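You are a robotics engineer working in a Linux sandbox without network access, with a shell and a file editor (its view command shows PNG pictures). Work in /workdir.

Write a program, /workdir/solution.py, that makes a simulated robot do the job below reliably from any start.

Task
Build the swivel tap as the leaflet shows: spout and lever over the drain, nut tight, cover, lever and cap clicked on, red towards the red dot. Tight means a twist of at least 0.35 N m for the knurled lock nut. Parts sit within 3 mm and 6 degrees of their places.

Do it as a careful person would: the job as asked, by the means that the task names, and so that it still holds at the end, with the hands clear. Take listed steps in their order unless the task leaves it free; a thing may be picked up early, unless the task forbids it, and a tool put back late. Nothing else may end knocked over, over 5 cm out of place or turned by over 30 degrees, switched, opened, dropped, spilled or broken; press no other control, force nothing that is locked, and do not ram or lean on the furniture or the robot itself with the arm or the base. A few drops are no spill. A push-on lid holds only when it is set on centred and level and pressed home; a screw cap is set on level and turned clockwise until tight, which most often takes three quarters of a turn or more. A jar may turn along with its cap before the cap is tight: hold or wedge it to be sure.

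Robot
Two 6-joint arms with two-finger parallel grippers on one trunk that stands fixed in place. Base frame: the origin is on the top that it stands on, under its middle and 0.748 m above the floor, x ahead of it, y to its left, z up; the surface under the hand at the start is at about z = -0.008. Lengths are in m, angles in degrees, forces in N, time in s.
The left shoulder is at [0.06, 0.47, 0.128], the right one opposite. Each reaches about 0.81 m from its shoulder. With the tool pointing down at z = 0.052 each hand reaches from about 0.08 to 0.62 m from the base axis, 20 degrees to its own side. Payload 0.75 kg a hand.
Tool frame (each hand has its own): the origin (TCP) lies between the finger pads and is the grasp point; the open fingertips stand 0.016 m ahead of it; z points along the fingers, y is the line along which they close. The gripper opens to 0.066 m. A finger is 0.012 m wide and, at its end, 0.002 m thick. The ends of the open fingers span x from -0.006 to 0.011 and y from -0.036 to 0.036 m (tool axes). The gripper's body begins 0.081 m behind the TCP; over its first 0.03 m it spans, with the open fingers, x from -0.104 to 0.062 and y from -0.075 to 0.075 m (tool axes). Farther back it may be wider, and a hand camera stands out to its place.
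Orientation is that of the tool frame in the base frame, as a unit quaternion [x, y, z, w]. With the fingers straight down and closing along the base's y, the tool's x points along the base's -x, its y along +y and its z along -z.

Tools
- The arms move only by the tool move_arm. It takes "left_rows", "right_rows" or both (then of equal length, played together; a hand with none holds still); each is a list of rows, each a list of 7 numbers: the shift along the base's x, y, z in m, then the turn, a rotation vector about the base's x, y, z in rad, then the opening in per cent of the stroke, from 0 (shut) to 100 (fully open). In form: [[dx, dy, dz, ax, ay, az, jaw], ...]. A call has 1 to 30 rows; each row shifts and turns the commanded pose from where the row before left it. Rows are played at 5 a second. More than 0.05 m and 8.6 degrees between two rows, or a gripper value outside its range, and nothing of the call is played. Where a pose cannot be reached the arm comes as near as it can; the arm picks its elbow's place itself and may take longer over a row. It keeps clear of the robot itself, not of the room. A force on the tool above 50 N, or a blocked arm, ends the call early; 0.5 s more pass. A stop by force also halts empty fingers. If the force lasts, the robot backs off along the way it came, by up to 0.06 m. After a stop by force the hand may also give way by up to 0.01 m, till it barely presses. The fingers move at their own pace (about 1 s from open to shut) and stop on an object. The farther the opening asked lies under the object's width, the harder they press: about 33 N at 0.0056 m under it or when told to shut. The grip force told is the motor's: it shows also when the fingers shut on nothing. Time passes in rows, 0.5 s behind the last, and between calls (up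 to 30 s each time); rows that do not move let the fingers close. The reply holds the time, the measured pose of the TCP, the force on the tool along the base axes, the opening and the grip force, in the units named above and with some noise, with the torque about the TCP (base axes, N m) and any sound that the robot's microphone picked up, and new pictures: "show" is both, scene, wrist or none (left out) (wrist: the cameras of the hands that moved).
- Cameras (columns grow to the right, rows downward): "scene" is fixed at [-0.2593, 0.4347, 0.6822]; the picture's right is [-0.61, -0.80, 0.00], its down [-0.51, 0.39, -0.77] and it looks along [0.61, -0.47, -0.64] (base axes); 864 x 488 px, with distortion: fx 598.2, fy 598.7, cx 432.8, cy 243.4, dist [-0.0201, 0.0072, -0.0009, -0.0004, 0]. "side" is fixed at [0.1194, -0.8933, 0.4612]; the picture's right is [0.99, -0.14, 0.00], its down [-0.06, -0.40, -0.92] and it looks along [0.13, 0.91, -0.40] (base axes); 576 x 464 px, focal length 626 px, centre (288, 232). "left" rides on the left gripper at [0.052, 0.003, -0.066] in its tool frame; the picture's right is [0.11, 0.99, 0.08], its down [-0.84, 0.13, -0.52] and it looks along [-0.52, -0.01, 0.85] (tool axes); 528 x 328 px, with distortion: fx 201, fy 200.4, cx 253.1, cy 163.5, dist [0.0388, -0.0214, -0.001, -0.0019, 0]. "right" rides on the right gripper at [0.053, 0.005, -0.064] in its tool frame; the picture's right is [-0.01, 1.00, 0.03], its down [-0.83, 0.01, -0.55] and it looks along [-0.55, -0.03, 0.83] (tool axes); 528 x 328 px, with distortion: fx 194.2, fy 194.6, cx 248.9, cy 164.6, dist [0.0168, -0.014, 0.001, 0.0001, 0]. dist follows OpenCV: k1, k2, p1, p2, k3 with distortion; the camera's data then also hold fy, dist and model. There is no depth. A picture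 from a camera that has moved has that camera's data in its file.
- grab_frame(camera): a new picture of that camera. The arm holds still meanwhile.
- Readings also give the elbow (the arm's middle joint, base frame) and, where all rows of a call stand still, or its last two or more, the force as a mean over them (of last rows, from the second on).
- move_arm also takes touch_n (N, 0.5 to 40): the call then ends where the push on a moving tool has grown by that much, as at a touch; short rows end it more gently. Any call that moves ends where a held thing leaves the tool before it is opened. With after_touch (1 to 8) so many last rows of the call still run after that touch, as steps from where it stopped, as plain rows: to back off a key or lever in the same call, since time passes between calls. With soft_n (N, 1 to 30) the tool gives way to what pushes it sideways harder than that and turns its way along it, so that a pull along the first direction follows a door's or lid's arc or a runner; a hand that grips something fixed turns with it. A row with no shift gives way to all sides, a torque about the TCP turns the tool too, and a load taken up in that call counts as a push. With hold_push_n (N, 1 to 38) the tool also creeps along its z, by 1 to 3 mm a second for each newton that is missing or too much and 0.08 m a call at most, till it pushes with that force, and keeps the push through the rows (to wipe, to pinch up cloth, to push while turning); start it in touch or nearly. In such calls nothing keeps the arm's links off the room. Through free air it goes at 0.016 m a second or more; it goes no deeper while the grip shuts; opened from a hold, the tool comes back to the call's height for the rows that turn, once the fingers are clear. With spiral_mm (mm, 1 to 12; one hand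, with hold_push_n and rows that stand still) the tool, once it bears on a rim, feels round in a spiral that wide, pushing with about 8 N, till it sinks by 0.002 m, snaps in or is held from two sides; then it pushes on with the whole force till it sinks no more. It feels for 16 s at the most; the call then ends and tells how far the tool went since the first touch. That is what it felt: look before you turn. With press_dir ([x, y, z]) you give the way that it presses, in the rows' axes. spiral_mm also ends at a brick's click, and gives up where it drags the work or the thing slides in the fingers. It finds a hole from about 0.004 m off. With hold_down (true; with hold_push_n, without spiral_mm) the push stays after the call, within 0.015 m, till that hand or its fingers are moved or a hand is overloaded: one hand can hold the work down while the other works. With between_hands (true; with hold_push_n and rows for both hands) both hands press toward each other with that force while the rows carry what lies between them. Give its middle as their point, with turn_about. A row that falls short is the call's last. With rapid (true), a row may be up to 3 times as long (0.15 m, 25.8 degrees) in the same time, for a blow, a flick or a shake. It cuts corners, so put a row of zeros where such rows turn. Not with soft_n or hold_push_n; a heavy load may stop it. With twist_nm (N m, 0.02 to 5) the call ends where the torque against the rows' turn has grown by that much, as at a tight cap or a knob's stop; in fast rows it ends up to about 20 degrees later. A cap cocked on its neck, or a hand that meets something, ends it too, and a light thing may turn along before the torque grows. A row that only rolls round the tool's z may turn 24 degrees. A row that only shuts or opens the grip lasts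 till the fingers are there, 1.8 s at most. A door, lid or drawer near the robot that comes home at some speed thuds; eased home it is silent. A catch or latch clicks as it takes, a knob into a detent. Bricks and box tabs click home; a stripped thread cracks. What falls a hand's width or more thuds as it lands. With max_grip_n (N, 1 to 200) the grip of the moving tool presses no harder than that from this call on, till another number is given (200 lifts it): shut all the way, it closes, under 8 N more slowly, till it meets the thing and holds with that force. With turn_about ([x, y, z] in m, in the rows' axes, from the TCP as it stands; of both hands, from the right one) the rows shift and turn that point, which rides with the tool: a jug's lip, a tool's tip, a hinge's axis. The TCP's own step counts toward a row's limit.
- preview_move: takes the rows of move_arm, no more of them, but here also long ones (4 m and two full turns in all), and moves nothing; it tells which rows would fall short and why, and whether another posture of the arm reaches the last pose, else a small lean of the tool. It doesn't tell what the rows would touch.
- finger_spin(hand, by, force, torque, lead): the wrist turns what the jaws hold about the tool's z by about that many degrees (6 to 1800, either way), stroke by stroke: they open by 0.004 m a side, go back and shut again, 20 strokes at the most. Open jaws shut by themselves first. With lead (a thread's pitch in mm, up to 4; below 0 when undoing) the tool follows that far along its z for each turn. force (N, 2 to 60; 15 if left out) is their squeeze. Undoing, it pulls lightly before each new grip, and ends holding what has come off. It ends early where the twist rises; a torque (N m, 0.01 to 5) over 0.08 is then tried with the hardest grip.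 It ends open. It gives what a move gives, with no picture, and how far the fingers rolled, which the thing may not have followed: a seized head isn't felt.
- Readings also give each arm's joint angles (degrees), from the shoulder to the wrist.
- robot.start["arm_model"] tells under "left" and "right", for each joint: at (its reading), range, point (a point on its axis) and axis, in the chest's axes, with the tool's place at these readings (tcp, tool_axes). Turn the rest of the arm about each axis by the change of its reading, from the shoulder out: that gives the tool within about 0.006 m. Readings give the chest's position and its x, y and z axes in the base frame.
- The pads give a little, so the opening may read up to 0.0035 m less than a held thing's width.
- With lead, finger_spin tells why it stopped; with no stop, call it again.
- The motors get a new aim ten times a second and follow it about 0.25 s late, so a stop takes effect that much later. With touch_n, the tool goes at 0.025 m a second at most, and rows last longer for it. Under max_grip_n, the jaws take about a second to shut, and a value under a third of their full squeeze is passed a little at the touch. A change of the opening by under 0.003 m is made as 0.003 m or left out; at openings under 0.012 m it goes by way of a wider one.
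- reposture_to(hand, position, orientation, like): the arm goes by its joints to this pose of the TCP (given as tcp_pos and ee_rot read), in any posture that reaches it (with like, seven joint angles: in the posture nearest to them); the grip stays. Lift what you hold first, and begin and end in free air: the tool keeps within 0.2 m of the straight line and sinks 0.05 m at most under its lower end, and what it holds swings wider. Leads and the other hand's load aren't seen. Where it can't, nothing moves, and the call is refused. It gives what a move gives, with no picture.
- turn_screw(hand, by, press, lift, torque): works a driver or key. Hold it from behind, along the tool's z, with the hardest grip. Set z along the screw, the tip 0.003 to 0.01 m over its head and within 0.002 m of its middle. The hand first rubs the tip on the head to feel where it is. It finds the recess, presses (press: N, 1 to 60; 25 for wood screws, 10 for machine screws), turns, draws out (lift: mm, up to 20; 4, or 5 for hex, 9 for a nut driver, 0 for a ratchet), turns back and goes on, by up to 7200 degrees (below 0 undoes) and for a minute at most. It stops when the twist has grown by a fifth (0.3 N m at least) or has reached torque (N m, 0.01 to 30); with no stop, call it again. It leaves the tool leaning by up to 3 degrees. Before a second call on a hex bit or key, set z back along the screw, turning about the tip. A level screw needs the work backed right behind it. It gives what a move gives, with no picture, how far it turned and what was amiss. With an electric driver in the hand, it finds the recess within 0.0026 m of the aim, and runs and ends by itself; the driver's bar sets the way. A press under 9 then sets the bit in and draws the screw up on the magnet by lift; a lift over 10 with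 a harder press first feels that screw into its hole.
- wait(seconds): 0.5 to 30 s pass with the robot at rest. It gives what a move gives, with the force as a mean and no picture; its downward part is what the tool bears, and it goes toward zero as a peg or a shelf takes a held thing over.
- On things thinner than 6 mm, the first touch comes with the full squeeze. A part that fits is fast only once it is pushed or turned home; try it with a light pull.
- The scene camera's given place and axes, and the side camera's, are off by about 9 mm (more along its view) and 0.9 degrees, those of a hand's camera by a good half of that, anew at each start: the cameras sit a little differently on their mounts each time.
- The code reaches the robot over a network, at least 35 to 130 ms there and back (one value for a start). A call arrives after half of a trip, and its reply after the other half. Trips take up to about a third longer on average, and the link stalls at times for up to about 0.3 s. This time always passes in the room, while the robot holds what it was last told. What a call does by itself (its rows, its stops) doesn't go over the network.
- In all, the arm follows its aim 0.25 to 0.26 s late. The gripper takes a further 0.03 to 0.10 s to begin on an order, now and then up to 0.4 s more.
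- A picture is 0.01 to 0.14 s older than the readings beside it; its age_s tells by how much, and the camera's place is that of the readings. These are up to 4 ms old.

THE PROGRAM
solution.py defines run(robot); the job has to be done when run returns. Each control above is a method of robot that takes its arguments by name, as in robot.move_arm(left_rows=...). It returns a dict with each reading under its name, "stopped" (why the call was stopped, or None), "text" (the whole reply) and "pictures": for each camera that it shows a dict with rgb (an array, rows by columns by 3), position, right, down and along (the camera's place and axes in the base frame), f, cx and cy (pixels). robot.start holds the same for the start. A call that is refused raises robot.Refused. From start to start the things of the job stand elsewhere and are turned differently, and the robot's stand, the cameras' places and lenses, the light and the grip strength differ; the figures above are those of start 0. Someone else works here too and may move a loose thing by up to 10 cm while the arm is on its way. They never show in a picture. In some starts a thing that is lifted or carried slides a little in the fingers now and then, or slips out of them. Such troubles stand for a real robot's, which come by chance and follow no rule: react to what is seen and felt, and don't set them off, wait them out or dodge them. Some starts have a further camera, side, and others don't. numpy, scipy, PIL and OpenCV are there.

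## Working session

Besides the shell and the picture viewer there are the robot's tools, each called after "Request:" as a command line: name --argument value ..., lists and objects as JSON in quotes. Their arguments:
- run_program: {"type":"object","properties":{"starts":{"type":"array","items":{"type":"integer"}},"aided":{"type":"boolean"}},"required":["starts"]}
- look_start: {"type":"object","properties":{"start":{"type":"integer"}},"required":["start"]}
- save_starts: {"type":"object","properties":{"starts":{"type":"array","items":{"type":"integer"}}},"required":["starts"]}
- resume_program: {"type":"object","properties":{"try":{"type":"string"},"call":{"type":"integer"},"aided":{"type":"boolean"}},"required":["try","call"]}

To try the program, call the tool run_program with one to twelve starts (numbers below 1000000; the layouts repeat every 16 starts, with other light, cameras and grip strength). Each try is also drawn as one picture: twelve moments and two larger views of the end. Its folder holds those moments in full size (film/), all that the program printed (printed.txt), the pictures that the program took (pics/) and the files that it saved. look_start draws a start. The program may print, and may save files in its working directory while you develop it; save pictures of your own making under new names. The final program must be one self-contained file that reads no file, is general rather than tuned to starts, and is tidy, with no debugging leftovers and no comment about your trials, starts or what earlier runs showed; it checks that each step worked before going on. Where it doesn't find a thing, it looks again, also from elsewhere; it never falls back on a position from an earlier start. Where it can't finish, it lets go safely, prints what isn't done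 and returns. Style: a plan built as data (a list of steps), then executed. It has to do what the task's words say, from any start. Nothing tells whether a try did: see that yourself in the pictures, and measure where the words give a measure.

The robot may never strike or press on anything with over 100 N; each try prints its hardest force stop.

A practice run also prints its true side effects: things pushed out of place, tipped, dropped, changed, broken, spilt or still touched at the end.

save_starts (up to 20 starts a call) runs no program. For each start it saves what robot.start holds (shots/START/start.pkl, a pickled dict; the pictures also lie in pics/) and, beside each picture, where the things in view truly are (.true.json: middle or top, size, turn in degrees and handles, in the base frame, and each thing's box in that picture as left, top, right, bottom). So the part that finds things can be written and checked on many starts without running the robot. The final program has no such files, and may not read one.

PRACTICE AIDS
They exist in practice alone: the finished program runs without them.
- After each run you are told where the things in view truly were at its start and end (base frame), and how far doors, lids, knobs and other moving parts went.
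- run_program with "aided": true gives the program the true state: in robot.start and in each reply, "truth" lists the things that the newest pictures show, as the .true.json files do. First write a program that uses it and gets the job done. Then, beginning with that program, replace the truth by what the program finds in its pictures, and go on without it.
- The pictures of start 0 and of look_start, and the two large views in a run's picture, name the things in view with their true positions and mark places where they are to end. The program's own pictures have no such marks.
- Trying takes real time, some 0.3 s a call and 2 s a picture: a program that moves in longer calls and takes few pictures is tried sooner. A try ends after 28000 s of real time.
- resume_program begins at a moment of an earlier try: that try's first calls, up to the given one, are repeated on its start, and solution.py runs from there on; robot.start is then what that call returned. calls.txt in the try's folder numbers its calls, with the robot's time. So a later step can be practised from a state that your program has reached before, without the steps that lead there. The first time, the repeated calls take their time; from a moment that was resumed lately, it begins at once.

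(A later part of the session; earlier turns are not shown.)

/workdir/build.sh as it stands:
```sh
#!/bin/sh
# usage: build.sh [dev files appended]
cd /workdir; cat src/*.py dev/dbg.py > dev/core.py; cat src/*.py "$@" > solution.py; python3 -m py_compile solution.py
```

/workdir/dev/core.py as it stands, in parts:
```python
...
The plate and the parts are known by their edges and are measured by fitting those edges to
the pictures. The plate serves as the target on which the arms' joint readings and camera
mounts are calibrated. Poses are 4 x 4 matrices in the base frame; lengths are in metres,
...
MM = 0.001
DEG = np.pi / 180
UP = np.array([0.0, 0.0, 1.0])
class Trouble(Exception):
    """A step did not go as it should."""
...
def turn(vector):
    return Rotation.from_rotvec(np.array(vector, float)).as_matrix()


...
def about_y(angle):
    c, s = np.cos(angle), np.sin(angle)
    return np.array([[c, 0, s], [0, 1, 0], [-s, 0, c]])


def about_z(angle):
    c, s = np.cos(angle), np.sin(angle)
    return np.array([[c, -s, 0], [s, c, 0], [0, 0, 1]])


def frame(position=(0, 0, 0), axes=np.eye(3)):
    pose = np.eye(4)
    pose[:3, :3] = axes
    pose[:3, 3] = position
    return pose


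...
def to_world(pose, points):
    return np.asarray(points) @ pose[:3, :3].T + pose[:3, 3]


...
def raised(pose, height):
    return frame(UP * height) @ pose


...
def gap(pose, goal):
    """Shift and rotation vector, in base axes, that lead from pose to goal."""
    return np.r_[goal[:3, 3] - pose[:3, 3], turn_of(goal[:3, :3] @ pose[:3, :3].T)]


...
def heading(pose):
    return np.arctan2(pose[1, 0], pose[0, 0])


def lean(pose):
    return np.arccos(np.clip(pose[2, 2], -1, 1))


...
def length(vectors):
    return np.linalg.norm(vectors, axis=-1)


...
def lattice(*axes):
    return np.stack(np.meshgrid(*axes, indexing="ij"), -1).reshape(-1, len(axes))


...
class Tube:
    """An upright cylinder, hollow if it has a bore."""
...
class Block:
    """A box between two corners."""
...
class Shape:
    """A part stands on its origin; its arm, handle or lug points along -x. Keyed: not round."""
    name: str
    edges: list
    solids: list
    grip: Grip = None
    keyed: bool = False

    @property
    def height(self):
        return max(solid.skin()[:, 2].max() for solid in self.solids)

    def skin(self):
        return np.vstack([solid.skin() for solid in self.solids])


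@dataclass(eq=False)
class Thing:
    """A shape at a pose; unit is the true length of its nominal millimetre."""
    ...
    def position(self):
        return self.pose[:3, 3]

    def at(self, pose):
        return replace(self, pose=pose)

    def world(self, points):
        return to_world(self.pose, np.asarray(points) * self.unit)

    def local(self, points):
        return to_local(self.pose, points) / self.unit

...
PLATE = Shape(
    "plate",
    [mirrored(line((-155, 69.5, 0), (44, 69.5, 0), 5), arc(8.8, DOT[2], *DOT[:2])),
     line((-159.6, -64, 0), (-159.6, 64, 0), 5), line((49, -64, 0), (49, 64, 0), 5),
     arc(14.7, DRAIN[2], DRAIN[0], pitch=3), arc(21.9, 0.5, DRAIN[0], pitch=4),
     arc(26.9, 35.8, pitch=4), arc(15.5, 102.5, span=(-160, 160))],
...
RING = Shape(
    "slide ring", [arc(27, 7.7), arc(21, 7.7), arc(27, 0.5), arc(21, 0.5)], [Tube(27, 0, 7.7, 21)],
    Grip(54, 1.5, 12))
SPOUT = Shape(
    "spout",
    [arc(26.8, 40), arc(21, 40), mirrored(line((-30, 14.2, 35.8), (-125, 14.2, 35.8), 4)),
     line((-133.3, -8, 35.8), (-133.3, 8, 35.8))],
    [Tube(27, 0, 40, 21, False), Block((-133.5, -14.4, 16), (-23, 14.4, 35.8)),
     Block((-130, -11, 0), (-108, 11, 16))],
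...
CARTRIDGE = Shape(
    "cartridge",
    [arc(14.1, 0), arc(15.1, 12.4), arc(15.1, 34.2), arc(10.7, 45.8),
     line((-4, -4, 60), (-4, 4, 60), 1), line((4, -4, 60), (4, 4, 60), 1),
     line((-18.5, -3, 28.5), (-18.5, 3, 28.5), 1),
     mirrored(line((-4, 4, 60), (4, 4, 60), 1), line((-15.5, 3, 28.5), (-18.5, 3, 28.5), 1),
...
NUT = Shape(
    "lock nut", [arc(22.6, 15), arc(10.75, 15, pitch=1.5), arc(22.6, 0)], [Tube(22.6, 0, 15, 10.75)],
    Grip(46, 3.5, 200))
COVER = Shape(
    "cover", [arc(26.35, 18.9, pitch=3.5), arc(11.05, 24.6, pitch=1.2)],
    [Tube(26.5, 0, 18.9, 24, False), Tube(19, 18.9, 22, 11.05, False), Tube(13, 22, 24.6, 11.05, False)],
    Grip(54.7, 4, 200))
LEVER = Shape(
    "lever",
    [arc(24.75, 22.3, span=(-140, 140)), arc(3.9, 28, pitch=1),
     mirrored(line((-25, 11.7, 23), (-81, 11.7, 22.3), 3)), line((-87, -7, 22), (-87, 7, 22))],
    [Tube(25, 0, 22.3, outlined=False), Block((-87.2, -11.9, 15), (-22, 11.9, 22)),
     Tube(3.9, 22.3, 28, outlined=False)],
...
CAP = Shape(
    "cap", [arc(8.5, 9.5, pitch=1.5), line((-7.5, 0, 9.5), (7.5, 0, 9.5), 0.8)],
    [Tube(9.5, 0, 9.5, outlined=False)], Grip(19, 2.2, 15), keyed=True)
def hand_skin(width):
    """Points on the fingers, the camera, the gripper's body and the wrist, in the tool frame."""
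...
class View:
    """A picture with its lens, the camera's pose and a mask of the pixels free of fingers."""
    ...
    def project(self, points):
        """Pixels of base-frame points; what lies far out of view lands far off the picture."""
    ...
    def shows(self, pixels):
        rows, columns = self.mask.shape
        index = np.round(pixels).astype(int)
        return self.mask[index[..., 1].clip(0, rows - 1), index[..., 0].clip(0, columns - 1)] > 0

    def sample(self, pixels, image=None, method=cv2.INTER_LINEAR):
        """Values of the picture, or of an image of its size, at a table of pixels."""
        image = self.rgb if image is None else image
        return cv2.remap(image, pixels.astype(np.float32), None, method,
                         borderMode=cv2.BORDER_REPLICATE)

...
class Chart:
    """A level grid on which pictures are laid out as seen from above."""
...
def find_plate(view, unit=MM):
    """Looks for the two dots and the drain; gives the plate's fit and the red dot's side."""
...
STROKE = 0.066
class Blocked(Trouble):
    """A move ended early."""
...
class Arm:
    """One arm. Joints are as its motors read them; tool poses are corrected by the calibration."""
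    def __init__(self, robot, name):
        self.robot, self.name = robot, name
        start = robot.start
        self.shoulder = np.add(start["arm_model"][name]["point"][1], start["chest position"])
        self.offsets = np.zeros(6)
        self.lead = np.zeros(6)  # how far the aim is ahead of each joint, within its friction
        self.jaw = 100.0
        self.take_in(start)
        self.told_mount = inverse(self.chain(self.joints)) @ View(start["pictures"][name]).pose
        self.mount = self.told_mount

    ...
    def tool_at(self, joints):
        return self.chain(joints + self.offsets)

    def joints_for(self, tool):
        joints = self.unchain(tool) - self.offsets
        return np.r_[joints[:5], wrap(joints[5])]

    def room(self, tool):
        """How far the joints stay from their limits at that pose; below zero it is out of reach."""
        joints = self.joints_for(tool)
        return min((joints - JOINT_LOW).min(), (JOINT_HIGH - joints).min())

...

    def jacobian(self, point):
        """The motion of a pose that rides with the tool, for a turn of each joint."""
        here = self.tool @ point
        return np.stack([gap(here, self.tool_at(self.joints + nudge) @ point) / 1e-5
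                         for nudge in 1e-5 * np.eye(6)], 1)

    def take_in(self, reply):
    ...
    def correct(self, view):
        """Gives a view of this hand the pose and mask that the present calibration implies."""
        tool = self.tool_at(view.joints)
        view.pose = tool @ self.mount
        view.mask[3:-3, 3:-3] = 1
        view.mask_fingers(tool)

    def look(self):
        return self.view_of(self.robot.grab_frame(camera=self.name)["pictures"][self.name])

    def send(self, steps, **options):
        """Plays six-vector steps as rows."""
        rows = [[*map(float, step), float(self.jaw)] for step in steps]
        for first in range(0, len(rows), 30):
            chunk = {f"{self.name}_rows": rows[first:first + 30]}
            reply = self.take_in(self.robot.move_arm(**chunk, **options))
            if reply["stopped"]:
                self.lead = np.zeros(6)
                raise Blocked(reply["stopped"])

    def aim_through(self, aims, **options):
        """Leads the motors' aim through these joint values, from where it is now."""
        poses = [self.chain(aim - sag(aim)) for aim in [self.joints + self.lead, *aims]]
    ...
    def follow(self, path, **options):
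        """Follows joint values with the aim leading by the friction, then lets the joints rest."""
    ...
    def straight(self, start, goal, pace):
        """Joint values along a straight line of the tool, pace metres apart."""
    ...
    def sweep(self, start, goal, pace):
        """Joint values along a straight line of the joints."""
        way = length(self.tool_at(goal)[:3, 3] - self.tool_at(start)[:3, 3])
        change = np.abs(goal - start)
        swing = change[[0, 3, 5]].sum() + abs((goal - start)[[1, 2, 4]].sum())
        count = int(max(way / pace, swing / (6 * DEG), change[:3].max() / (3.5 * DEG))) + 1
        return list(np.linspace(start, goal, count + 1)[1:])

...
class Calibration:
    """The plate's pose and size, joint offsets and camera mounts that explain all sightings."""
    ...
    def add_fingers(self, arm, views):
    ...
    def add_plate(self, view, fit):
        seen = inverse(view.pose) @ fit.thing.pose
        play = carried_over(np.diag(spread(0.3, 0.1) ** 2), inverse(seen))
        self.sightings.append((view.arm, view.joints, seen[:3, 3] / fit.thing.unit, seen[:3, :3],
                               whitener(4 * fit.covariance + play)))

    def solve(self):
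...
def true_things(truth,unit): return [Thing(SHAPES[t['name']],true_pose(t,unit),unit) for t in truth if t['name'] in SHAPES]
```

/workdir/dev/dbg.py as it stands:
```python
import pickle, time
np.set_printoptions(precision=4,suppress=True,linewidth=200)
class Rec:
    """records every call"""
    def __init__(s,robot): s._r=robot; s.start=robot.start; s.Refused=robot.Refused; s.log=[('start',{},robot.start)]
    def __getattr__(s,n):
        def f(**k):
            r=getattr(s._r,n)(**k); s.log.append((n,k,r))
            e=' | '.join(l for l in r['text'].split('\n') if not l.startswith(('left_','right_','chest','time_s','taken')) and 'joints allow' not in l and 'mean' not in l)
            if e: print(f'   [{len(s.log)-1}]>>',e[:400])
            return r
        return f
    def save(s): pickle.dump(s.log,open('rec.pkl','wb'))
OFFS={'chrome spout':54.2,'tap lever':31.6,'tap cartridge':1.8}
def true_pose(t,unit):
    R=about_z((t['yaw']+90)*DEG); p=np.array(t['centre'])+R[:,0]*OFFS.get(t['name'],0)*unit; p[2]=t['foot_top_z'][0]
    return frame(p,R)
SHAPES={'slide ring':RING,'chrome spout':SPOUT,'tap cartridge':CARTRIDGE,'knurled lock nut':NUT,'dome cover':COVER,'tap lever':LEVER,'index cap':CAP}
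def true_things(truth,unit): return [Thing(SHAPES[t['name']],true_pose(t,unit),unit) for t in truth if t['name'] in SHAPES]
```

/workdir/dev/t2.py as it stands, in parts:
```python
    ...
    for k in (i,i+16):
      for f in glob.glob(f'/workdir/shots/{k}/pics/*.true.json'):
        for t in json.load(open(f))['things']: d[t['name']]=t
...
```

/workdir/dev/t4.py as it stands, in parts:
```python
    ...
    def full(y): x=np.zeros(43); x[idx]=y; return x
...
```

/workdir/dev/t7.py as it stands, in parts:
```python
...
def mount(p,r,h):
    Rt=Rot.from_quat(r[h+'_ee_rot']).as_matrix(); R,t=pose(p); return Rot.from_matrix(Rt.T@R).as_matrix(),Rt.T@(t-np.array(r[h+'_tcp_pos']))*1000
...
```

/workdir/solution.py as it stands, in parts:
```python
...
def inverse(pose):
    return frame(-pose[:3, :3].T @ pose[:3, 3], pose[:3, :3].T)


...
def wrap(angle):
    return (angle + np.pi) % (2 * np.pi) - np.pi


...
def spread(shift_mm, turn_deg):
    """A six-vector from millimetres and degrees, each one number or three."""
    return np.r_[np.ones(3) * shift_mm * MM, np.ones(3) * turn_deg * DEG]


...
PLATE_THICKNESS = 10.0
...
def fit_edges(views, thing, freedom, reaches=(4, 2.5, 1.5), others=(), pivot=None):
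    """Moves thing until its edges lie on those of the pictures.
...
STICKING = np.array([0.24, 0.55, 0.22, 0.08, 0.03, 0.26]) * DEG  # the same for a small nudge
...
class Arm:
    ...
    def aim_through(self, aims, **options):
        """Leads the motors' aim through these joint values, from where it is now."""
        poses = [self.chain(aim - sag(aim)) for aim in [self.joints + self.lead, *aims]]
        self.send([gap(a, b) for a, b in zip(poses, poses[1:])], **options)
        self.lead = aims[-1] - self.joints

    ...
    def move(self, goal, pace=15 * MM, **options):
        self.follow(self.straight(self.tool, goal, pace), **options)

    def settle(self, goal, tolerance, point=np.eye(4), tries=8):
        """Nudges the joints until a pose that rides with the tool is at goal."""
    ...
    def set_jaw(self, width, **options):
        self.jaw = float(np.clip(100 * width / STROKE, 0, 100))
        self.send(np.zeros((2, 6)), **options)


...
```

View /workdir/pics/m.png

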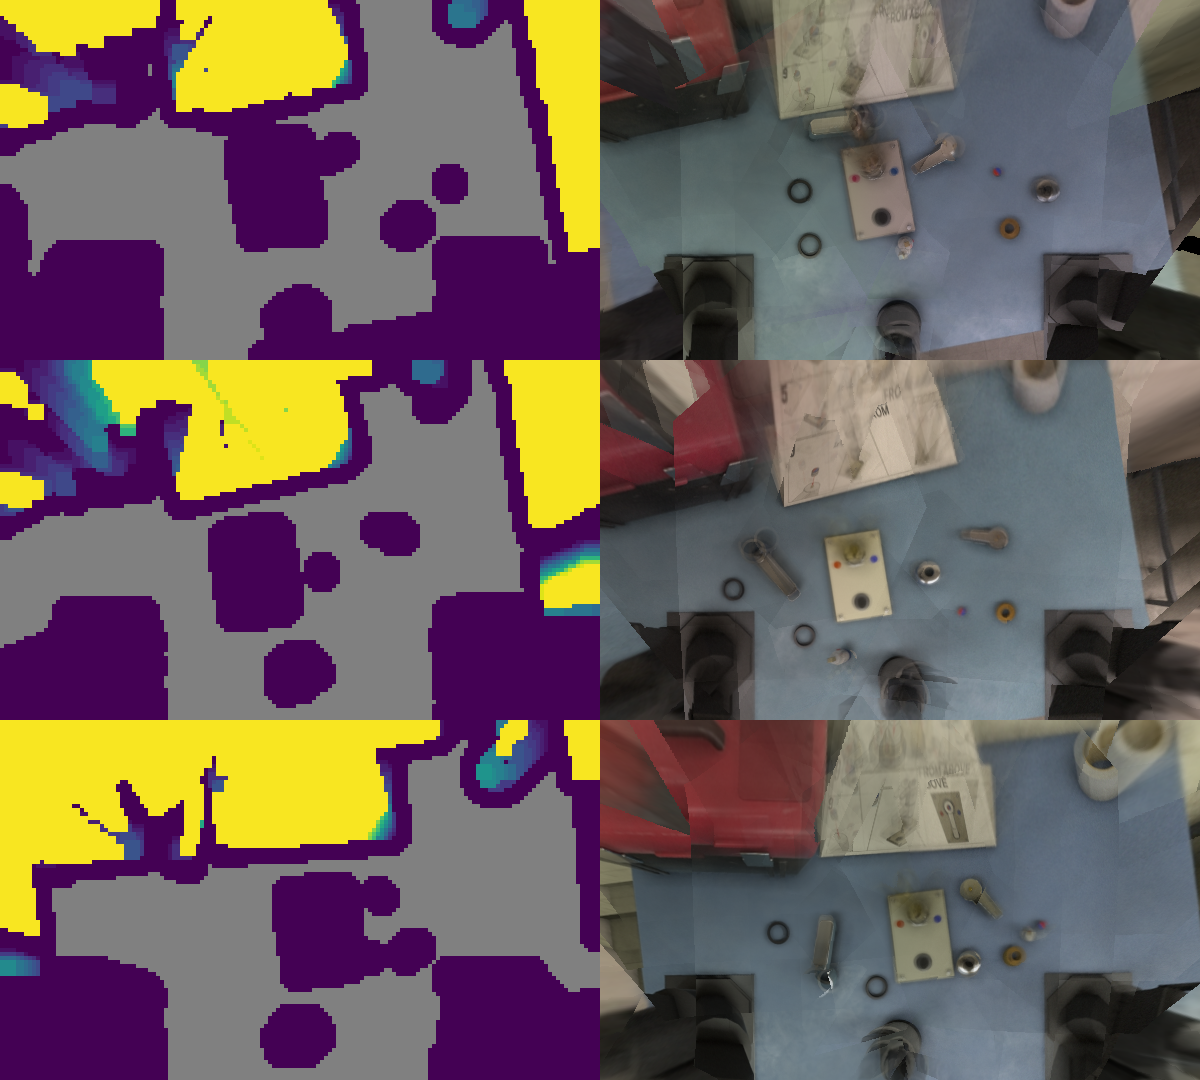

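```bash
cd /workdir && cat > src/55_table.py <<'EOF'
# ---------------------------------------------------------------- free space

POLE = Shape("pole", [], [Tube(58, 0, 85), Tube(30, 85, 500)])
ARM_FOOT = Shape("arm foot", [], [Block((-110, -105, -10), (105, 105, 15)), Tube(75, 0, 130)])


def table_pixels(view):
    """The pixels that have the hue and the brightness of the table top."""
    red, _, blue = np.log(cv2.GaussianBlur(view.rgb, (0, 0), 1.5) + 5).transpose(2, 0, 1)
    bluish = blue - red > np.percentile((blue - red)[view.mask > 0], 90) - 0.2
    return np.float32(bluish & (blue > np.median(blue[bluish & (view.mask > 0)]) - 0.5))


class Table:
    """The table's level, where it is bare and where large things stand that are not parts."""

    def __init__(self, views, level, known):
        self.level = level
        self.chart = chart = Chart((-0.1, -0.75), (0.8, 0.75), 10 * MM)
        votes = voters = 0
        for view in views:
            pixels = view.project(chart.points(level))
            votes = votes + view.shows(pixels) * view.sample(pixels, table_pixels(view))
            voters = voters + view.shows(pixels)
        bare = votes > 0.35 * voters
        for thing, height in itertools.product(known, (5 * MM, 25 * MM)):
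            bare |= thing.distance(chart.points(level + height)) < 30 * MM
        self.spots = chart.points(level)[distance_transform_edt(bare) * chart.pitch > 45 * MM]
        taken = binary_opening(~bare & (chart.places[..., 0] > 0.2), np.ones((4, 4)))
        self.room = (distance_transform_edt(~taken) - distance_transform_edt(taken)).T * chart.pitch

    def distance(self, points):
        """How far points are, seen from above, from the large things."""
        cells = np.moveaxis((points[..., :2] - self.chart.low) / self.chart.pitch, -1, 0)
        return map_coordinates(self.room, cells, order=1, mode="nearest")


EOF
python3 - <<'EOF'
p='/workdir/src/40_arm.py'; s=open(p).read()
s=s.replace('''            if reply["stopped"]:
                self.lead = np.zeros(6)
                raise Blocked(reply["stopped"])
''','''            if reply["stopped"]:
                self.lead = np.zeros(6)
                raise Blocked(reply["stopped"])
            if "robot's body" in reply["text"]:
                raise Blocked(f"the {self.name} arm would meet the robot itself")
''')
s=s.replace('''        self.jaw = 100.0
        self.take_in(start)''','''        self.jaw = 100.0
        self.load = None  # what it holds, with its pose in the tool frame
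        self.take_in(start)''')
s=s.replace('''    def jacobian(self, point):''','''    @property
    def held(self):
        return self.load.at(self.tool @ self.load.pose)

    def skin(self):
        """Points on the hand and on what it holds, in the tool frame."""
        loads = [self.load.world(self.load.shape.skin())] if self.load else []
        return np.vstack([hand_skin(self.width), *loads])

    def jacobian(self, point):''')
open(p,'w').write(s)
EOF
cat > src/60_cell.py <<'EOF'
# ---------------------------------------------------------------- the work place

DOWN = np.diag([-1.0, 1.0, -1.0])
SURVEY = [(0.30, 0.45, -90), (0.38, 0.30, 0), (0.26, 0.30, 0), (0.16, 0.30, -90),
          (0.13, 0.20, 0), (0.24, 0.18, -90)]  # x, y and heading of the left hand
PLATE_VIEWS = [(0, 40, 0, 0.40), (0, 20, 25, 0.31), (-70, 20, 0, 0.28), (-140, 25, 0, 0.28),
               (0, 10, 0, 0.27), (140, 25, 0, 0.28), (70, 20, 0, 0.28), (0, 20, -25, 0.31)]


def hand_axes(arm, place, roll, outward=0.0, sideways=0.0):
    """Fingers down over place, rolled and leaning with respect to the line from the shoulder."""
    way = place[:2] - arm.shoulder[:2]
    bearing = about_z(np.arctan2(way[1], way[0]))
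    return bearing @ turn([sideways, -outward, 0]) @ about_z(roll) @ DOWN


def viewpoint(arm, target, axes, distance):
    """The tool pose with these axes whose camera sees target past the fingertips."""
    sight = np.array([-0.2, 0.0, 0.98]) * distance
    return frame(target - axes @ (arm.mount[:3, 3] + sight), axes)


class Cell:
    """The arms and what is known of the things around them."""

    def __init__(self, robot):
        self.robot = robot
        self.arms = [Arm(robot, "left"), Arm(robot, "right")]
        self.stand = [Thing(POLE, frame(), MM)]
        self.stand += [Thing(ARM_FOOT, frame(arm.shoulder * [1, 1, 0]), MM) for arm in self.arms]
        self.plate = self.table = None
        self.red_side = 1
        self.loose, self.built = [], []

    @property
    def things(self):
        return [self.plate, *self.built, *self.loose]

    def clearance(self, points, but=()):
        """For each set of points, the gap to the nearest known thing."""
        gaps = [thing.distance(points) for thing in self.things + self.stand if thing not in but]
        return np.min(gaps, 0).min(-1)

    def travel(self, arm, goal):
        """Takes the hand to goal: up as far as needed, across and down."""
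        start, skin, best = arm.tool, arm.skin(), None
        for height in np.arange(0.04, 0.33, 0.035):
            ends = [raised(pose, max(height - pose[2, 3], 0)) for pose in (start, goal)]
            if best and min(map(arm.room, ends)) < -5 * DEG:
                continue
            first, last = map(arm.joints_for, ends)
            path = arm.sweep(first, last, 30 * MM)
            points = np.array([to_world(arm.tool_at(joints), skin) for joints in [first, *path]])
            gaps = np.minimum(self.clearance(points), points[..., 2].min(1) - self.table.level)
            over = np.maximum(self.table.distance(points), points[..., 2] - 0.22).min(1)
            lack = max(min(22 * MM, 0.8 * gaps[0], 0.8 * gaps[-1]) - gaps.min(), 8 * MM - gaps.min(),
                       min(0, over[0], over[-1]) - 15 * MM - over.min())
            if not best or lack < best[0]:
                best = lack, ends, path
            if lack <= 0:
                break
        _, ends, path = best
        arm.follow(arm.straight(start, ends[0], 20 * MM) + path
                   + arm.straight(ends[1], goal, 20 * MM))

    def park(self, arm):
        goal = frame((0.27, np.sign(arm.shoulder[1]) * 0.46, 0.28), DOWN)
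        if length(gap(arm.tool, goal)[:3]) < 30 * MM:
            return
        if self.table:
            self.travel(arm, goal)
        else:
            arm.follow(arm.sweep(arm.joints, arm.joints_for(goal), 30 * MM))

    def make_way_for(self, arm):
        for other in self.arms:
            if other is not arm:
                self.park(other)

    def fixed_views(self):
        names = [name for name in ("scene", "side") if name in self.robot.start["pictures"]]
        return [View(self.robot.grab_frame(camera=name)["pictures"][name]) for name in names]

    def survey(self):
        for arm in self.arms:
            self.park(arm)
        self.fixed = self.fixed_views()
        self.views = []
        self.calibration = calibration = Calibration(self.arms, None)
        for arm in self.arms:
            side, views = np.sign(arm.shoulder[1]), []
            for x, y, yaw in SURVEY:
                goal = frame((x, side * y, 0.26), about_z(side * yaw * DEG) @ DOWN)
                arm.follow(arm.sweep(arm.joints, arm.joints_for(goal), 30 * MM))
                views.append(arm.look())
            calibration.add_fingers(arm, views)
            for view in views:
                arm.correct(view)
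            if calibration.plate is None:
                found = [f for f in map(find_plate, self.fixed + views) if f]
                calibration.plate = found[0][0].thing
            middle = calibration.plate.world([-50, 0, 0]) * [1, 1, 0]
            for roll, outward, sideways, distance in PLATE_VIEWS:
                for more in range(0, 40, 5):
                    axes = hand_axes(arm, middle, roll * DEG, (outward + more) * DEG, sideways * DEG)
                    goal = viewpoint(arm, middle, axes, distance)
                    goal[2, 3] = max(goal[2, 3], 0.19)
                    if arm.room(goal) > 3 * DEG:
                        arm.follow(arm.sweep(arm.joints, arm.joints_for(goal), 30 * MM))
                        views.append(arm.look())
                        break
            self.park(arm)
            self.views += views
        for view in self.views:
            found = find_plate(view)
            if found:
                calibration.add_plate(view, found[0])
        self.result = calibration.solve()
        self.plate = calibration.plate
        for view in self.views:
            view.arm.correct(view)


EOF
cat > src/70_grasps.py <<'EOF'
# ---------------------------------------------------------------- choosing grasps

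YAWS = np.arange(24) * 15 * DEG
PITCHES = np.arange(-4, 5) * 10 * DEG
PAD = np.array([3.0, 0.0, 16.0]) * MM  # the middle of the fingertips in the tool frame
RELAY_COST = 6.0


def hold_on(part, yaw, pitch):
    """The tool's pose in the frame of a part that it holds."""
    axes = about_z(yaw) @ about_y(pitch) @ DOWN
    height = part.shape.grip.tips * part.unit + 5 * MM * abs(np.sin(pitch))
    return frame(UP * height - axes @ PAD, axes)


def opening_for(part):
    return min(part.shape.grip.width * part.unit + 16 * MM, STROKE)


def grasp_costs(cell, arm, part, lift, but=()):
    """For each yaw and pitch, how ill it suits to hold part where it is and lift higher."""
    tools = [part.pose @ hold_on(part, *grasp) for grasp in itertools.product(YAWS, PITCHES)]
    rooms = np.array([min(arm.room(tool), arm.room(raised(tool, lift))) for tool in tools])
    costs = np.full(len(tools), np.inf)
    within = np.flatnonzero(rooms > 2 * DEG)
    if len(within):
        skin = hand_skin(opening_for(part))
        points = np.array([to_world(tools[index], skin) for index in within])
        gaps = np.minimum(cell.clearance(points, but), cell.clearance(points + UP * lift, but))
        gaps = np.minimum(gaps, points[:, skin[:, 2] < -0.05, 2].min(1) - cell.table.level)
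        for solid in part.shape.solids:
            if isinstance(solid, Block) and solid.low[0] < -50:
                gaps = np.minimum(gaps, solid.distance(part.local(points)).min(1) * part.unit)
        crowding = (20 * MM - cell.table.distance(points).min(1)).clip(0) / (15 * MM)
        costs[within] = np.where(gaps > 1 * MM, (8 * MM / gaps.clip(MM)) ** 2, np.inf) + crowding
        costs[within] += 6 * DEG / rooms[within]
    return costs.reshape(len(YAWS), -1) + (PITCHES / (18 * DEG)) ** 2


@dataclass
class Leg:
    """One carry by one arm: the hold at the pick, and the part's pose at the end."""
    cost: float
    arm: Arm
    hold: np.ndarray
    goal: np.ndarray


def best_leg(arm, part, goal, picking, placing):
    """The cheapest grasp by both tables. A round part may arrive turned in any way."""
    total = picking + (placing if part.shape.keyed else placing.min(0))
    row, column = np.unravel_index(total.argmin(), total.shape)
    if not part.shape.keyed:
        goal = goal @ frame(axes=about_z(YAWS[placing[:, column].argmin()] - YAWS[row]))
    return Leg(total[row, column], arm, hold_on(part, YAWS[row], PITCHES[column]), goal)


def relay_spots(cell, part):
    """A few bare places on the table that suit both arms."""
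    spots = cell.table.spots
    gaps = np.minimum(cell.clearance(spots[:, None] + UP * 5 * MM, [part]), 0.09)
    merit = 2 * gaps - np.max([length(spots - arm.shoulder) for arm in cell.arms], 0)
    merit[gaps < 45 * MM] = -np.inf
    for _ in range(6):
        if np.isfinite(merit.max()):
            spot = spots[merit.argmax()]
            merit[length(spots - spot) < 45 * MM] = -np.inf
            yield spot


def next_leg(cell, part, seat, lift):
    """The carry to the seat, or else to a place on the table from which the seat is reached.

    Gives the leg and whether it ends at the seat.
    """
    rise = part.shape.height * part.unit + 25 * MM
    picking = {arm: grasp_costs(cell, arm, part, rise, [part]) for arm in cell.arms}
    placing = {arm: grasp_costs(cell, arm, part.at(seat), lift, [part]) for arm in cell.arms}
    direct = min((best_leg(arm, part, seat, picking[arm], placing[arm]) for arm in cell.arms),
                 key=lambda leg: leg.cost)
    best, least = direct, direct.cost
    floor = sum(min(costs.min() for costs in end.values()) for end in (picking, placing))
    for spot in relay_spots(cell, part) if least > floor + RELAY_COST + 1 else ():
        there = {arm: grasp_costs(cell, arm, part.at(frame(spot)), rise, [part])
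                 for arm in cell.arms}
        for index, yaw in enumerate(YAWS if part.shape.keyed else [0]):
            pose = frame(spot, about_z(yaw))
            skin = part.at(pose).world(part.shape.skin())
            if min(cell.clearance(skin, [part]), cell.table.distance(skin).min()) < 15 * MM:
                continue
            turned = {arm: np.roll(costs, -index, 0) for arm, costs in there.items()}
            onward = min(best_leg(arm, part, seat, turned[arm], placing[arm]).cost
                         for arm in cell.arms)
            for arm in cell.arms:
                leg = best_leg(arm, part, pose, picking[arm], turned[arm])
                if leg.cost + onward + RELAY_COST < least:
                    best, least = leg, leg.cost + onward + RELAY_COST
    if not np.isfinite(least):
        raise Trouble(f"no arm can bring the {part.shape.name} from where it lies")
    return best, best is direct


EOF
./build.sh; cat > dev/t16.py <<'EOF'
from off import *
from core import *
import time
SEATS=[(RING,36,102.5),(SPOUT,44,102.5),(RING,84,102.5),(CARTRIDGE,70,102.5),(NUT,92,130),(COVER,92,130),(LEVER,117,130),(CAP,139,145)]
class R: pass
for s in range(16):
    r=R(); r.start=pickle.load(open(f'/workdir/shots/{s}/start.pkl','rb')); c=Cell(r)
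    T={}
    for k in (s,s+16):
      for f in glob.glob(f'/workdir/shots/{k}/pics/*.true.json'):
        for t in json.load(open(f))['things']:
            if not any(n==t['name'] and length(np.subtract(p,t['centre'][:2]))<.03 for n,p in T): T[(t['name'],tuple(t['centre'][:2]))]=t
    unit=[1.069,1.040,0.964,1.078,0.930,0.937,1.003,0.968,1.041,0.994,0.930,0.999,0.943,0.980,1.021,1.048][s]*MM
    V=[View(p) for p in r.start['pictures'].values()]
    F=[f for f in (find_plate(v,unit) for v in V) if f]
    if not F: print(s,'no plate'); continue
    P=F[0][0].thing.pose; c.loose=true_things(T.values(),unit); lev=c.loose[0].position[2]
    for t in c.loose: t.pose[2,3]=lev
    c.plate=Thing(PLATE,frame((*P[:2,3],lev+10*unit),about_z(heading(P))),unit)
    c.table=Table(V,lev,c.things); c.table.room[:]=1; c.table.spots=lattice(np.arange(0.03,.42,.01),np.arange(-.4,.4,.01),[lev]); out=[]; t0=time.time()
    for sh,z,top in SEATS:
        seat=raised(c.plate.pose,z*unit); L=[t for t in c.loose if t.shape is sh]
        if L:
          part=L[0]
          for k in range(3):
            try: leg,direct=next_leg(c,part,seat,(top-z+12)*unit)
            except Trouble as e: out.append(sh.name+' FAIL'); break
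            out.append(f"{sh.name[-4:]}:{leg.arm.name[0]}{leg.cost:.0f}/p{round(180-lean(leg.hold)/DEG)}"+('' if direct else f'>{leg.goal[0,3]:.2f},{leg.goal[1,3]:.2f}'))
            if direct: break
            part.pose=leg.goal
          c.loose.remove(part)
        c.built.append(Thing(sh,seat,unit))
    print(s,P[:2,3].round(2),' '.join(out),round(time.time()-t0,1))
EOF
cd dev; python3 t16.py
```

```text
0 [0.38 0.08] ring:l3/p0 pout:l8/p30 ring:l4/p0 idge:l3/p0  nut:r8/p30 over:r8/p30 ever:r8/p30 cap:r18/p30 3.4
1 [0.37 0.07] ring:l3/p0 pout:r1/p0>0.11,-0.10 pout:l2/p10 ring:l3/p0 idge:l3/p0  nut:r8/p30 over:r7/p30 ever:l1/p0 cap:l16/p10 6.0
2 [ 0.35 -0.04] ring:l2/p10 pout:l2/p10 ring:l2/p10 idge:r4/p0  nut:r3/p0 over:r1/p0 ever:r1/p0 cap:r18/p20 3.5
3 [ 0.32 -0.02] ring:l4/p10 pout:l2/p10 ring:l5/p10 idge:r5/p10  nut:r3/p0 over:r2/p0 ever:r1/p0 cap:r15/p10 3.7
4 [0.4  0.05] ring:l2/p0 pout:l1/p0 ring:l1/p0 idge:l5/p10  nut:r6/p20 over:l4/p20 ever:l1/p0 cap:r20/p30 3.3
5 [0.36 0.02] ring:l2/p0 pout:l1/p0 ring:l2/p0 idge:r4/p10  nut:r3/p10 over:r2/p10 ever:r2/p10 cap:r19/p20 3.6
6 [0.37 0.11] ring:l2/p0 pout:l1/p0 ring:l2/p0 idge:l4/p10  nut:r9/p30 over:r8/p30 ever:l1/p0 cap:l17/p10 3.6
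7 [0.29 0.06] ring:l2/p0 pout:l1/p0 ring:l2/p0 idge:l4/p10  nut:r3/p10 over:r2/p10 ever:r3/p10 cap:r18/p20 4.1
8 [0.29 0.05] ring:l3/p0 pout:l1/p0 ring:l3/p0 idge:r4/p10  nut:r3/p10 over:r3/p10 ever:r3/p10 cap:r16/p20 3.9
9 [0.38 0.04] ring:l2/p0 pout:l1/p0 ring:l2/p0 idge:r6/p20  nut:r5/p20 over:l2/p0 ever:l3/p0 cap:r17/p20 3.6
10 [0.36 0.01] ring:l2/p0 pout:l1/p0 ring:l2/p0 idge:r4/p10  nut:r3/p10 over:r2/p10 ever:r2/p10 cap:r19/p20 3.6
11 [0.32 0.13] ring:l2/p0 pout:l1/p0 ring:l2/p0 idge:l3/p0  nut:r8/p30 over:l2/p0 ever:r1/p0>0.19,-0.06 ever:l1/p0 cap:l17/p20 6.6
12 [ 0.3  -0.02] ring:l2/p0 pout:r1/p0 ring:l2/p0 idge:r4/p0  nut:r3/p0 over:r2/p0 ever:l2/p10 cap:r19/p20 3.9
13 [ 0.32 -0.08] ring:r2/p0 pout:l7/p30 ring:l4/p20 idge:r4/p10  nut:r3/p0 over:r2/p0 ever:r1/p0 cap:r17/p10 3.8
14 [ 0.33 -0.03] ring:l3/p10 pout:l3/p10 ring:r3/p0 idge:r4/p0  nut:r3/p0 over:r2/p0 ever:r1/p0 cap:r16/p10 3.6
15 [0.28 0.08] ring:l3/p0 pout:r4/p20 ring:l3/p0 idge:r6/p20  nut:r5/p20 over:r4/p20 ever:l1/p0 cap:r16/p20 3.7
```

```bash
cd /workdir && python3 - <<'EOF'
p='/workdir/src/70_grasps.py'; s=open(p).read()
s=s.replace('''    placing = {arm: grasp_costs(cell, arm, part.at(seat), lift, [part]) for arm in cell.arms}
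''','''    placing = {arm: grasp_costs(cell, arm, part.at(seat), lift, [part, *cell.built[-1:]])
               for arm in cell.arms}
''')
open(p,'w').write(s)
EOF
cat > src/80_handling.py <<'EOF'
# ---------------------------------------------------------------- handling

FLAT = spread((3, 3, 1.5), (0.2, 0.2, 4))  # the freedom of a part that stands on the table
IN_HAND = spread((2, 0.4, 1.5), (0.5, 3, 3))  # the freedom of a part between the fingers


def measure(cell, view, part):
    others = [thing for thing in cell.things if thing is not part]
    fit = fit_edges([view], part, FLAT, (8, 6, 4, 2.5, 1.5), others)
    trace("measure", part, fit)
    part.pose = frame(fit.thing.position, about_z(heading(fit.thing.pose)))


def pick(cell, part, leg):
    arm = leg.arm
    above = (part.shape.height - part.shape.grip.tips) * part.unit
    cell.make_way_for(arm)
    cell.travel(arm, raised(part.pose @ leg.hold, above + 30 * MM))
    measure(cell, arm.look(), part)
    arm.jaw = 100 * opening_for(part) / STROKE
    arm.move(raised(part.pose @ leg.hold, above + 6 * MM))
    measure(cell, arm.look(), part)
    goal = part.pose @ leg.hold
    arm.settle(raised(goal, above + 6 * MM), spread((1, 1, 3), 1.5))
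    arm.move(raised(goal, 1 * MM), 6 * MM)
    arm.settle(goal, spread((1, 1, 0.7), 1))
    trace("pick gap", gap(arm.tool, goal))
    arm.set_jaw(0, max_grip_n=part.shape.grip.force)
    trace("closed", arm)
    pose = inverse(arm.tool) @ part.pose
    pose[1, 3] = 0
    arm.load = part.at(pose)
    cell.loose.remove(part)
    arm.move(raised(arm.tool, 25 * MM), 8 * MM)
    check_load(cell, arm, arm.look())


def check_load(cell, arm, view):
    fit = fit_edges([view], arm.held, IN_HAND, (8, 6, 4, 2.5, 1.5), cell.things,
                    arm.tool @ frame(PAD * [1, 1, 0.7]))
    trace("load", arm.held, fit)
    arm.load.pose = inverse(arm.tool) @ fit.thing.pose


def sight_tap(cell, arm, view):
    others = cell.built + cell.loose + ([arm.held] if arm.load else [])
    fit = fit_edges([view], cell.plate, spread(1.5, 0.1), (4, 2.5, 1.5), others)
    trace("tap", cell.plate, fit)
    return fit.thing.pose


EOF
cat > dev/dbg.py <<'EOF'
import pickle, time, os
np.set_printoptions(precision=4,suppress=True,linewidth=200)
REC=None
class Rec:
    """records every call"""
    def __init__(s,robot):
        global REC; REC=s
        s._r=robot; s.start=robot.start; s.Refused=robot.Refused; s.log=[('start',{},robot.start)]; s.truth=robot.start.get('truth') or []; s.n0=0
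    def __getattr__(s,n):
        def f(**k):
            r=getattr(s._r,n)(**k); s.log.append((n,k,r))
            if r.get('truth'): s.truth=r['truth']
            e=' | '.join(l for l in r['text'].split('\n') if not l.startswith(('left_','right_','chest','time_s','taken')) and 'joints allow' not in l and 'mean' not in l)
            if e: print(f'   [{s.count()}]>>',e[:400])
            return r
        return f
    def count(s): return s.n0+len(s.log)-1
    def save(s): pickle.dump(s.log,open('rec.pkl','wb'))
OFFS={'chrome spout':54.2,'tap lever':31.6,'tap cartridge':1.8}
def true_pose(t,unit):
    R=about_z((t['yaw']+90)*DEG); p=np.array(t['centre'])+R[:,0]*OFFS.get(t['name'],0)*unit; p[2]=t['foot_top_z'][0]
    return frame(p,R)
SHAPES={'slide ring':RING,'chrome spout':SPOUT,'tap cartridge':CARTRIDGE,'knurled lock nut':NUT,'dome cover':COVER,'tap lever':LEVER,'index cap':CAP}
def true_things(truth,unit): return [Thing(SHAPES[t['name']],true_pose(t,unit),unit) for t in truth if t['name'] in SHAPES]
def six(g): return '[%.1f %.1f %.1f | %.1f %.1f %.1f]'%tuple(g/spread(1,1))
def truth_of(thing):
    L=[t for t in (REC.truth if REC else []) if SHAPES.get(t['name']) is thing.shape]
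    if not L: return ''
    t=min(L,key=lambda t:length(true_pose(t,thing.unit)[:3,3]-thing.position)); P=true_pose(t,thing.unit)
    return 'true-est %s yaw %.0f tilt %s'%(np.round((P[:3,3]-thing.position)/MM),wrap(heading(P)-heading(thing.pose))/DEG*thing.shape.keyed,t['tilt'])
def trace(*a):
    o=[]
    for i,x in enumerate(a):
        if isinstance(x,Fit): o.append(f'{six(gap(a[i-1].pose,x.thing.pose))} {x.share:.2f}/{x.shown} lean {lean(x.thing.pose)/DEG:.1f} {truth_of(x.thing)}')
        elif isinstance(x,Thing): o.append(x.shape.name)
        elif isinstance(x,Arm): o.append(f'{x.name[0]} w{x.width*1000:.1f} g{x.squeeze:.0f} F{np.round(x.force)} T{np.round(x.torque,2)}')
        elif isinstance(x,np.ndarray) and x.shape==(6,): o.append(six(x))
        elif isinstance(x,float): o.append('%.3g'%x)
        else: o.append(str(x))
    print(f'[{REC.count() if REC else 0}]',*o)
class _P(pickle.Pickler):
    def persistent_id(s,o):
        if isinstance(o,Rec): return 'REC'
        if isinstance(o,(Shape,type)):
            for k,v in globals().items():
                if v is o and (isinstance(o,Shape) or o.__module__==Shape.__module__): return k
class _U(pickle.Unpickler):
    def persistent_load(s,k): return globals()[k]
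def checkpoint(cell,*more):
    keep=cell.views,cell.fixed; cell.views=cell.fixed=[]; cell.result=None
    _P(open(f'cp_{REC.count()}.pkl','wb')).dump((cell,more,REC.count(),list(REC.start['pictures']))); cell.views,cell.fixed=keep
    print('checkpoint',REC.count(),*more)
def restore():
    import base64,io,zlib
    cell,more,REC.n0,names=_U(io.BytesIO(zlib.decompress(base64.b64decode(STATE)))).load(); REC.start=dict(REC.start,pictures=dict.fromkeys(names)); return cell,more
STATE=None
EOF
cat > state.sh <<'EOF'
#!/bin/sh
# usage: state.sh runs/NNN/cp_X.pkl  -> appends the state to solution.py
python3 -c "
import base64,zlib,sys
print('STATE=',base64.b64encode(zlib.compress(open(sys.argv[1],'rb').read())))" $1 >> /workdir/solution.py
EOF
chmod +x state.sh
cat > dev/e7.py <<'EOF'
SEATS=[(RING,36,102.5),(SPOUT,44,102.5),(RING,84,102.5),(CARTRIDGE,70,102.5),(NUT,92,130),(COVER,92,130),(LEVER,117,130),(CAP,139,145)]
def begin(r):
    if STATE: c,(i,)=restore(); return c,i
    c=Cell(r); c.survey(); u=c.plate.unit; T={}
    for e in r.log:
        for t in e[2].get('truth') or []: T[(t['name'],tuple(np.round(t['centre'][:2],2)))]=t
    c.loose=true_things(T.values(),u); lev=c.plate.position[2]-PLATE_THICKNESS*u
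    for t in c.loose: t.pose[2,3]=lev
    c.table=Table(c.views,lev,c.things); print(len(c.loose),c.plate.position,u)
    for t in c.loose:
        f=fit_edges(c.views,t,spread((5,5,1),(.1,.1,3)),(4,3,2,1.5),[o for o in c.things if o is not t]); trace('init',t,f); t.pose=f.thing.pose
    return c,0
def run(robot):
    r=Rec(robot)
    try:
        c,i0=begin(r); u=c.plate.unit
        for i,(sh,z,top) in list(enumerate(SEATS))[i0:4]:
            checkpoint(c,i)
            part=[t for t in c.loose if t.shape is sh][0]
            leg,direct=next_leg(c,part,raised(c.plate.pose,z*u),(top-z+14)*u); arm=leg.arm
            print('==',sh.name,arm.name,leg.cost,direct)
            pick(c,part,leg)
            rel=inverse(c.plate.pose)@leg.goal
            c.travel(arm,raised(leg.goal,(top-z+14)*u)@inverse(arm.load.pose))
            v=arm.look(); check_load(c,arm,v); seat=sight_tap(c,arm,v)@rel
            arm.settle(raised(seat,(top-z+4)*u),spread((.6,.6,2),1),arm.load.pose); trace('over',gap(arm.held.pose,seat),arm)
            v=arm.look(); check_load(c,arm,v); sight_tap(c,arm,v)
            h=(top-z)*u
            while h>-0.016:
                h-=0.008
                q=arm.joints_for(raised(seat,h)@inverse(arm.load.pose)); q0=arm.joints_for(raised(seat,h+.008)@inverse(arm.load.pose))
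                aim=q+np.tanh((q-q0)/(0.1*DEG))*STICKING
                arm.aim_through(list(np.linspace(arm.joints+arm.lead,aim,4)[1:])); trace('down',h,gap(arm.held.pose,seat),arm,np.round(arm.lead/DEG,1))
            arm.aim_through([arm.joints]*2); arm.lead*=0.3
            v=arm.look(); check_load(c,arm,v); sight_tap(c,arm,v)
            arm.set_jaw(STROKE); c.built.append(part.at(leg.goal)); arm.load=None
            arm.move(raised(arm.tool,(top-z+20)*u)); v=arm.look()
            trace('after',c.built[-1],fit_edges([v],c.built[-1],spread(2,2),others=[c.plate]))
        checkpoint(c,i+1)
    finally: r.save()
EOF
./build.sh dev/dbg.py dev/e7.py
```

```text
(no output)
```

Request:
run_program --starts '[10]' --aided true

```text
start 10: the program ran to its end; ended at 383 s after 203 calls; force stops 0; side effects: none; picture: runs/010_start10/film.png
truly, at the start (base frame, m): slide ring middle [0.186, 0.22, -0.005], turned 97.0 degrees; chrome spout middle [0.416, 0.19, 0.01], turned -88.0 degrees; slide ring middle [0.348, 0.388, -0.005], turned -43.0 degrees; tap cartridge middle [0.106, -0.229, 0.02], turned 123.0 degrees; knurled lock nut middle [0.298, -0.164, -0.001], turned 41.0 degrees; dome cover middle [0.289, -0.239, 0.003], turned 167.0 degrees; tap lever middle [0.388, -0.297, 0.005], turned 77.0 degrees; index cap middle [0.2, -0.189, -0.004], turned -71.0 degrees; leaflet middle [0.594, -0.092, 0.126], turned -100.0 degrees
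truly, at the end (base frame, m): slide ring middle [0.33, 0.034, 0.037], turned -114.0 degrees; chrome spout middle [0.28, 0.04, 0.059], turned -98.0 degrees; slide ring middle [0.304, 0.464, -0.005], turned -41.0 degrees; tap cartridge middle [0.329, 0.035, 0.11], turned -101.0 degrees; knurled lock nut middle [0.298, -0.164, -0.001], turned 41.0 degrees; dome cover middle [0.289, -0.239, 0.003], turned 167.0 degrees; tap lever middle [0.388, -0.297, 0.005], turned 77.0 degrees; index cap middle [0.2, -0.189, -0.004], turned -71.0 degrees; leaflet middle [0.594, -0.092, 0.126], turned -100.0 degrees; plumbing toolbox lid middle [0.668, 0.424, 0.151], turned to -0.0 degrees (shut 0.0, open 105.0)
truly, parts that move: plumbing toolbox lid turns from 0 (shut) to 105 (open) degrees: -0 at the start, -0 to -0 on the way, -0 at the end
.7]
[164] down -0.0228 [-0.8 2.4 4.4 | 1.3 1.0 0.0] l w0.0 g18 F[-1.  2. 18.] T[ 0.29  0.33 -0.08] [100.0 2200.0 900.0 | -5.7 -40.1 0.0]
[166] load slide ring [-1.1 3.5 -2.5 | 5.0 -0.4 -1.2] 0.56/89 lean 3.9 true-est [-143.  184.  -82.] yaw 0 tilt 0
[166] tap plate [1.3 -1.3 1.3 | -0.0 -0.1 0.0] 0.88/162 lean 0.1 
[169] after slide ring [-0.1 -0.4 -1.0 | -1.6 -0.1 0.0] 0.52/102 lean 1.6 true-est [-143.  185.  -86.] yaw 0 tilt 0
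checkpoint 169 3
== cartridge right 4.389132427402728 True
[173] measure cartridge [-0.2 -0.9 0.4 | 0.0 0.2 -1.6] 0.77/180 lean 0.2 true-est [-1. -1. -1.] yaw -1 tilt 0
[175] measure cartridge [0.2 0.2 -0.5 | 0.2 0.1 6.3] 0.78/178 lean 0.2 true-est [-2. -1. -0.] yaw -7 tilt 0
[182] pick gap [0.5 0.1 -0.3 | -0.1 0.0 -0.1]
[183] closed r w18.1 g31 F[ 1.  1. -1.] T[-0.08  0.03  0.02]
[185] load cartridge [0.0 -0.2 -1.4 | -0.7 0.3 -1.5] 0.77/111 lean 0.8 true-est [-2. -1.  1.] yaw -6 tilt 0
[188] load cartridge [0.5 0.5 -0.9 | 0.8 -0.8 -2.4] 0.64/111 lean 1.1 true-est [-1. -5. -1.] yaw -4 tilt 1
[188] tap plate [2.1 2.6 2.1 | -0.2 0.0 0.1] 0.88/147 lean 0.2 
[191] over [0.4 -0.6 -32.1 | -0.0 -0.1 -0.2] r w18.1 g31 F[ 2.  2. -0.] T[ 0.04 -0.01 -0.01]
[192] load cartridge [0.2 -0.3 -0.6 | -0.1 -0.5 -1.0] 0.58/112 lean 0.4 true-est [-1. -5. -0.] yaw -3 tilt 2
[192] tap plate [2.3 2.8 2.0 | -0.0 -0.0 0.1] 0.81/143 lean 0.0 
[193] down 0.0221 [-0.2 -0.4 -26.3 | -0.1 0.5 0.6] r w18.1 g31 F[ 5. 11.  5.] T[-0.08  0.04 -0.1 ] [-200.0 -400.0 700.0 | 28.6 -22.9 -34.4]
[194] down 0.0141 [-0.3 -0.8 -25.7 | -0.5 0.6 0.4] r w18.1 g31 F[4. 7. 9.] T[-0.15  0.14 -0.07] [-200.0 -100.0 1600.0 | 22.9 -63.0 -17.2]
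[195] down 0.00613 [-1.2 -1.0 -24.3 | -1.2 1.1 0.4] r w18.2 g31 F[ 3.  6. 12.] T[-0.21  0.12 -0.04] [-200.0 800.0 1000.0 | 28.6 -40.1 -17.2]
[196] down -0.00187 [-1.6 -1.6 -22.6 | -1.7 1.2 0.3] r w18.2 g31 F[-1.  1. 15.] T[-0.24  0.12 -0.15] [-100.0 1300.0 1400.0 | 17.2 -51.6 -5.7]
[197] down -0.00987 [-1.9 -1.8 -16.6 | -2.1 1.4 0.2] r w18.2 g31 F[ 1.  1. 16.] T[-0.21  0.13 -0.07] [-0.0 2300.0 400.0 | 17.2 -11.5 -5.7]
[198] down -0.0179 [-2.4 -2.3 -13.5 | -2.4 1.7 0.2] r w18.2 g31 F[-2. -3. 20.] T[-0.23  0.22  0.01] [-100.0 2900.0 700.0 | 22.9 -28.6 -5.7]
[200] load cartridge [-3.0 -3.1 0.5 | -4.4 4.3 -1.8] 0.63/111 lean 3.8 true-est [ 1. -3. -1.] yaw -0 tilt 5
[200] tap plate [1.9 2.3 2.1 | -0.1 -0.1 0.1] 0.92/141 lean 0.1 
[203] after cartridge [-1.1 0.9 -1.0 | 3.2 -0.2 0.1] 0.47/133 lean 3.2 true-est [ 3. -2. 16.] yaw -2 tilt 5
checkpoint 203 4
```

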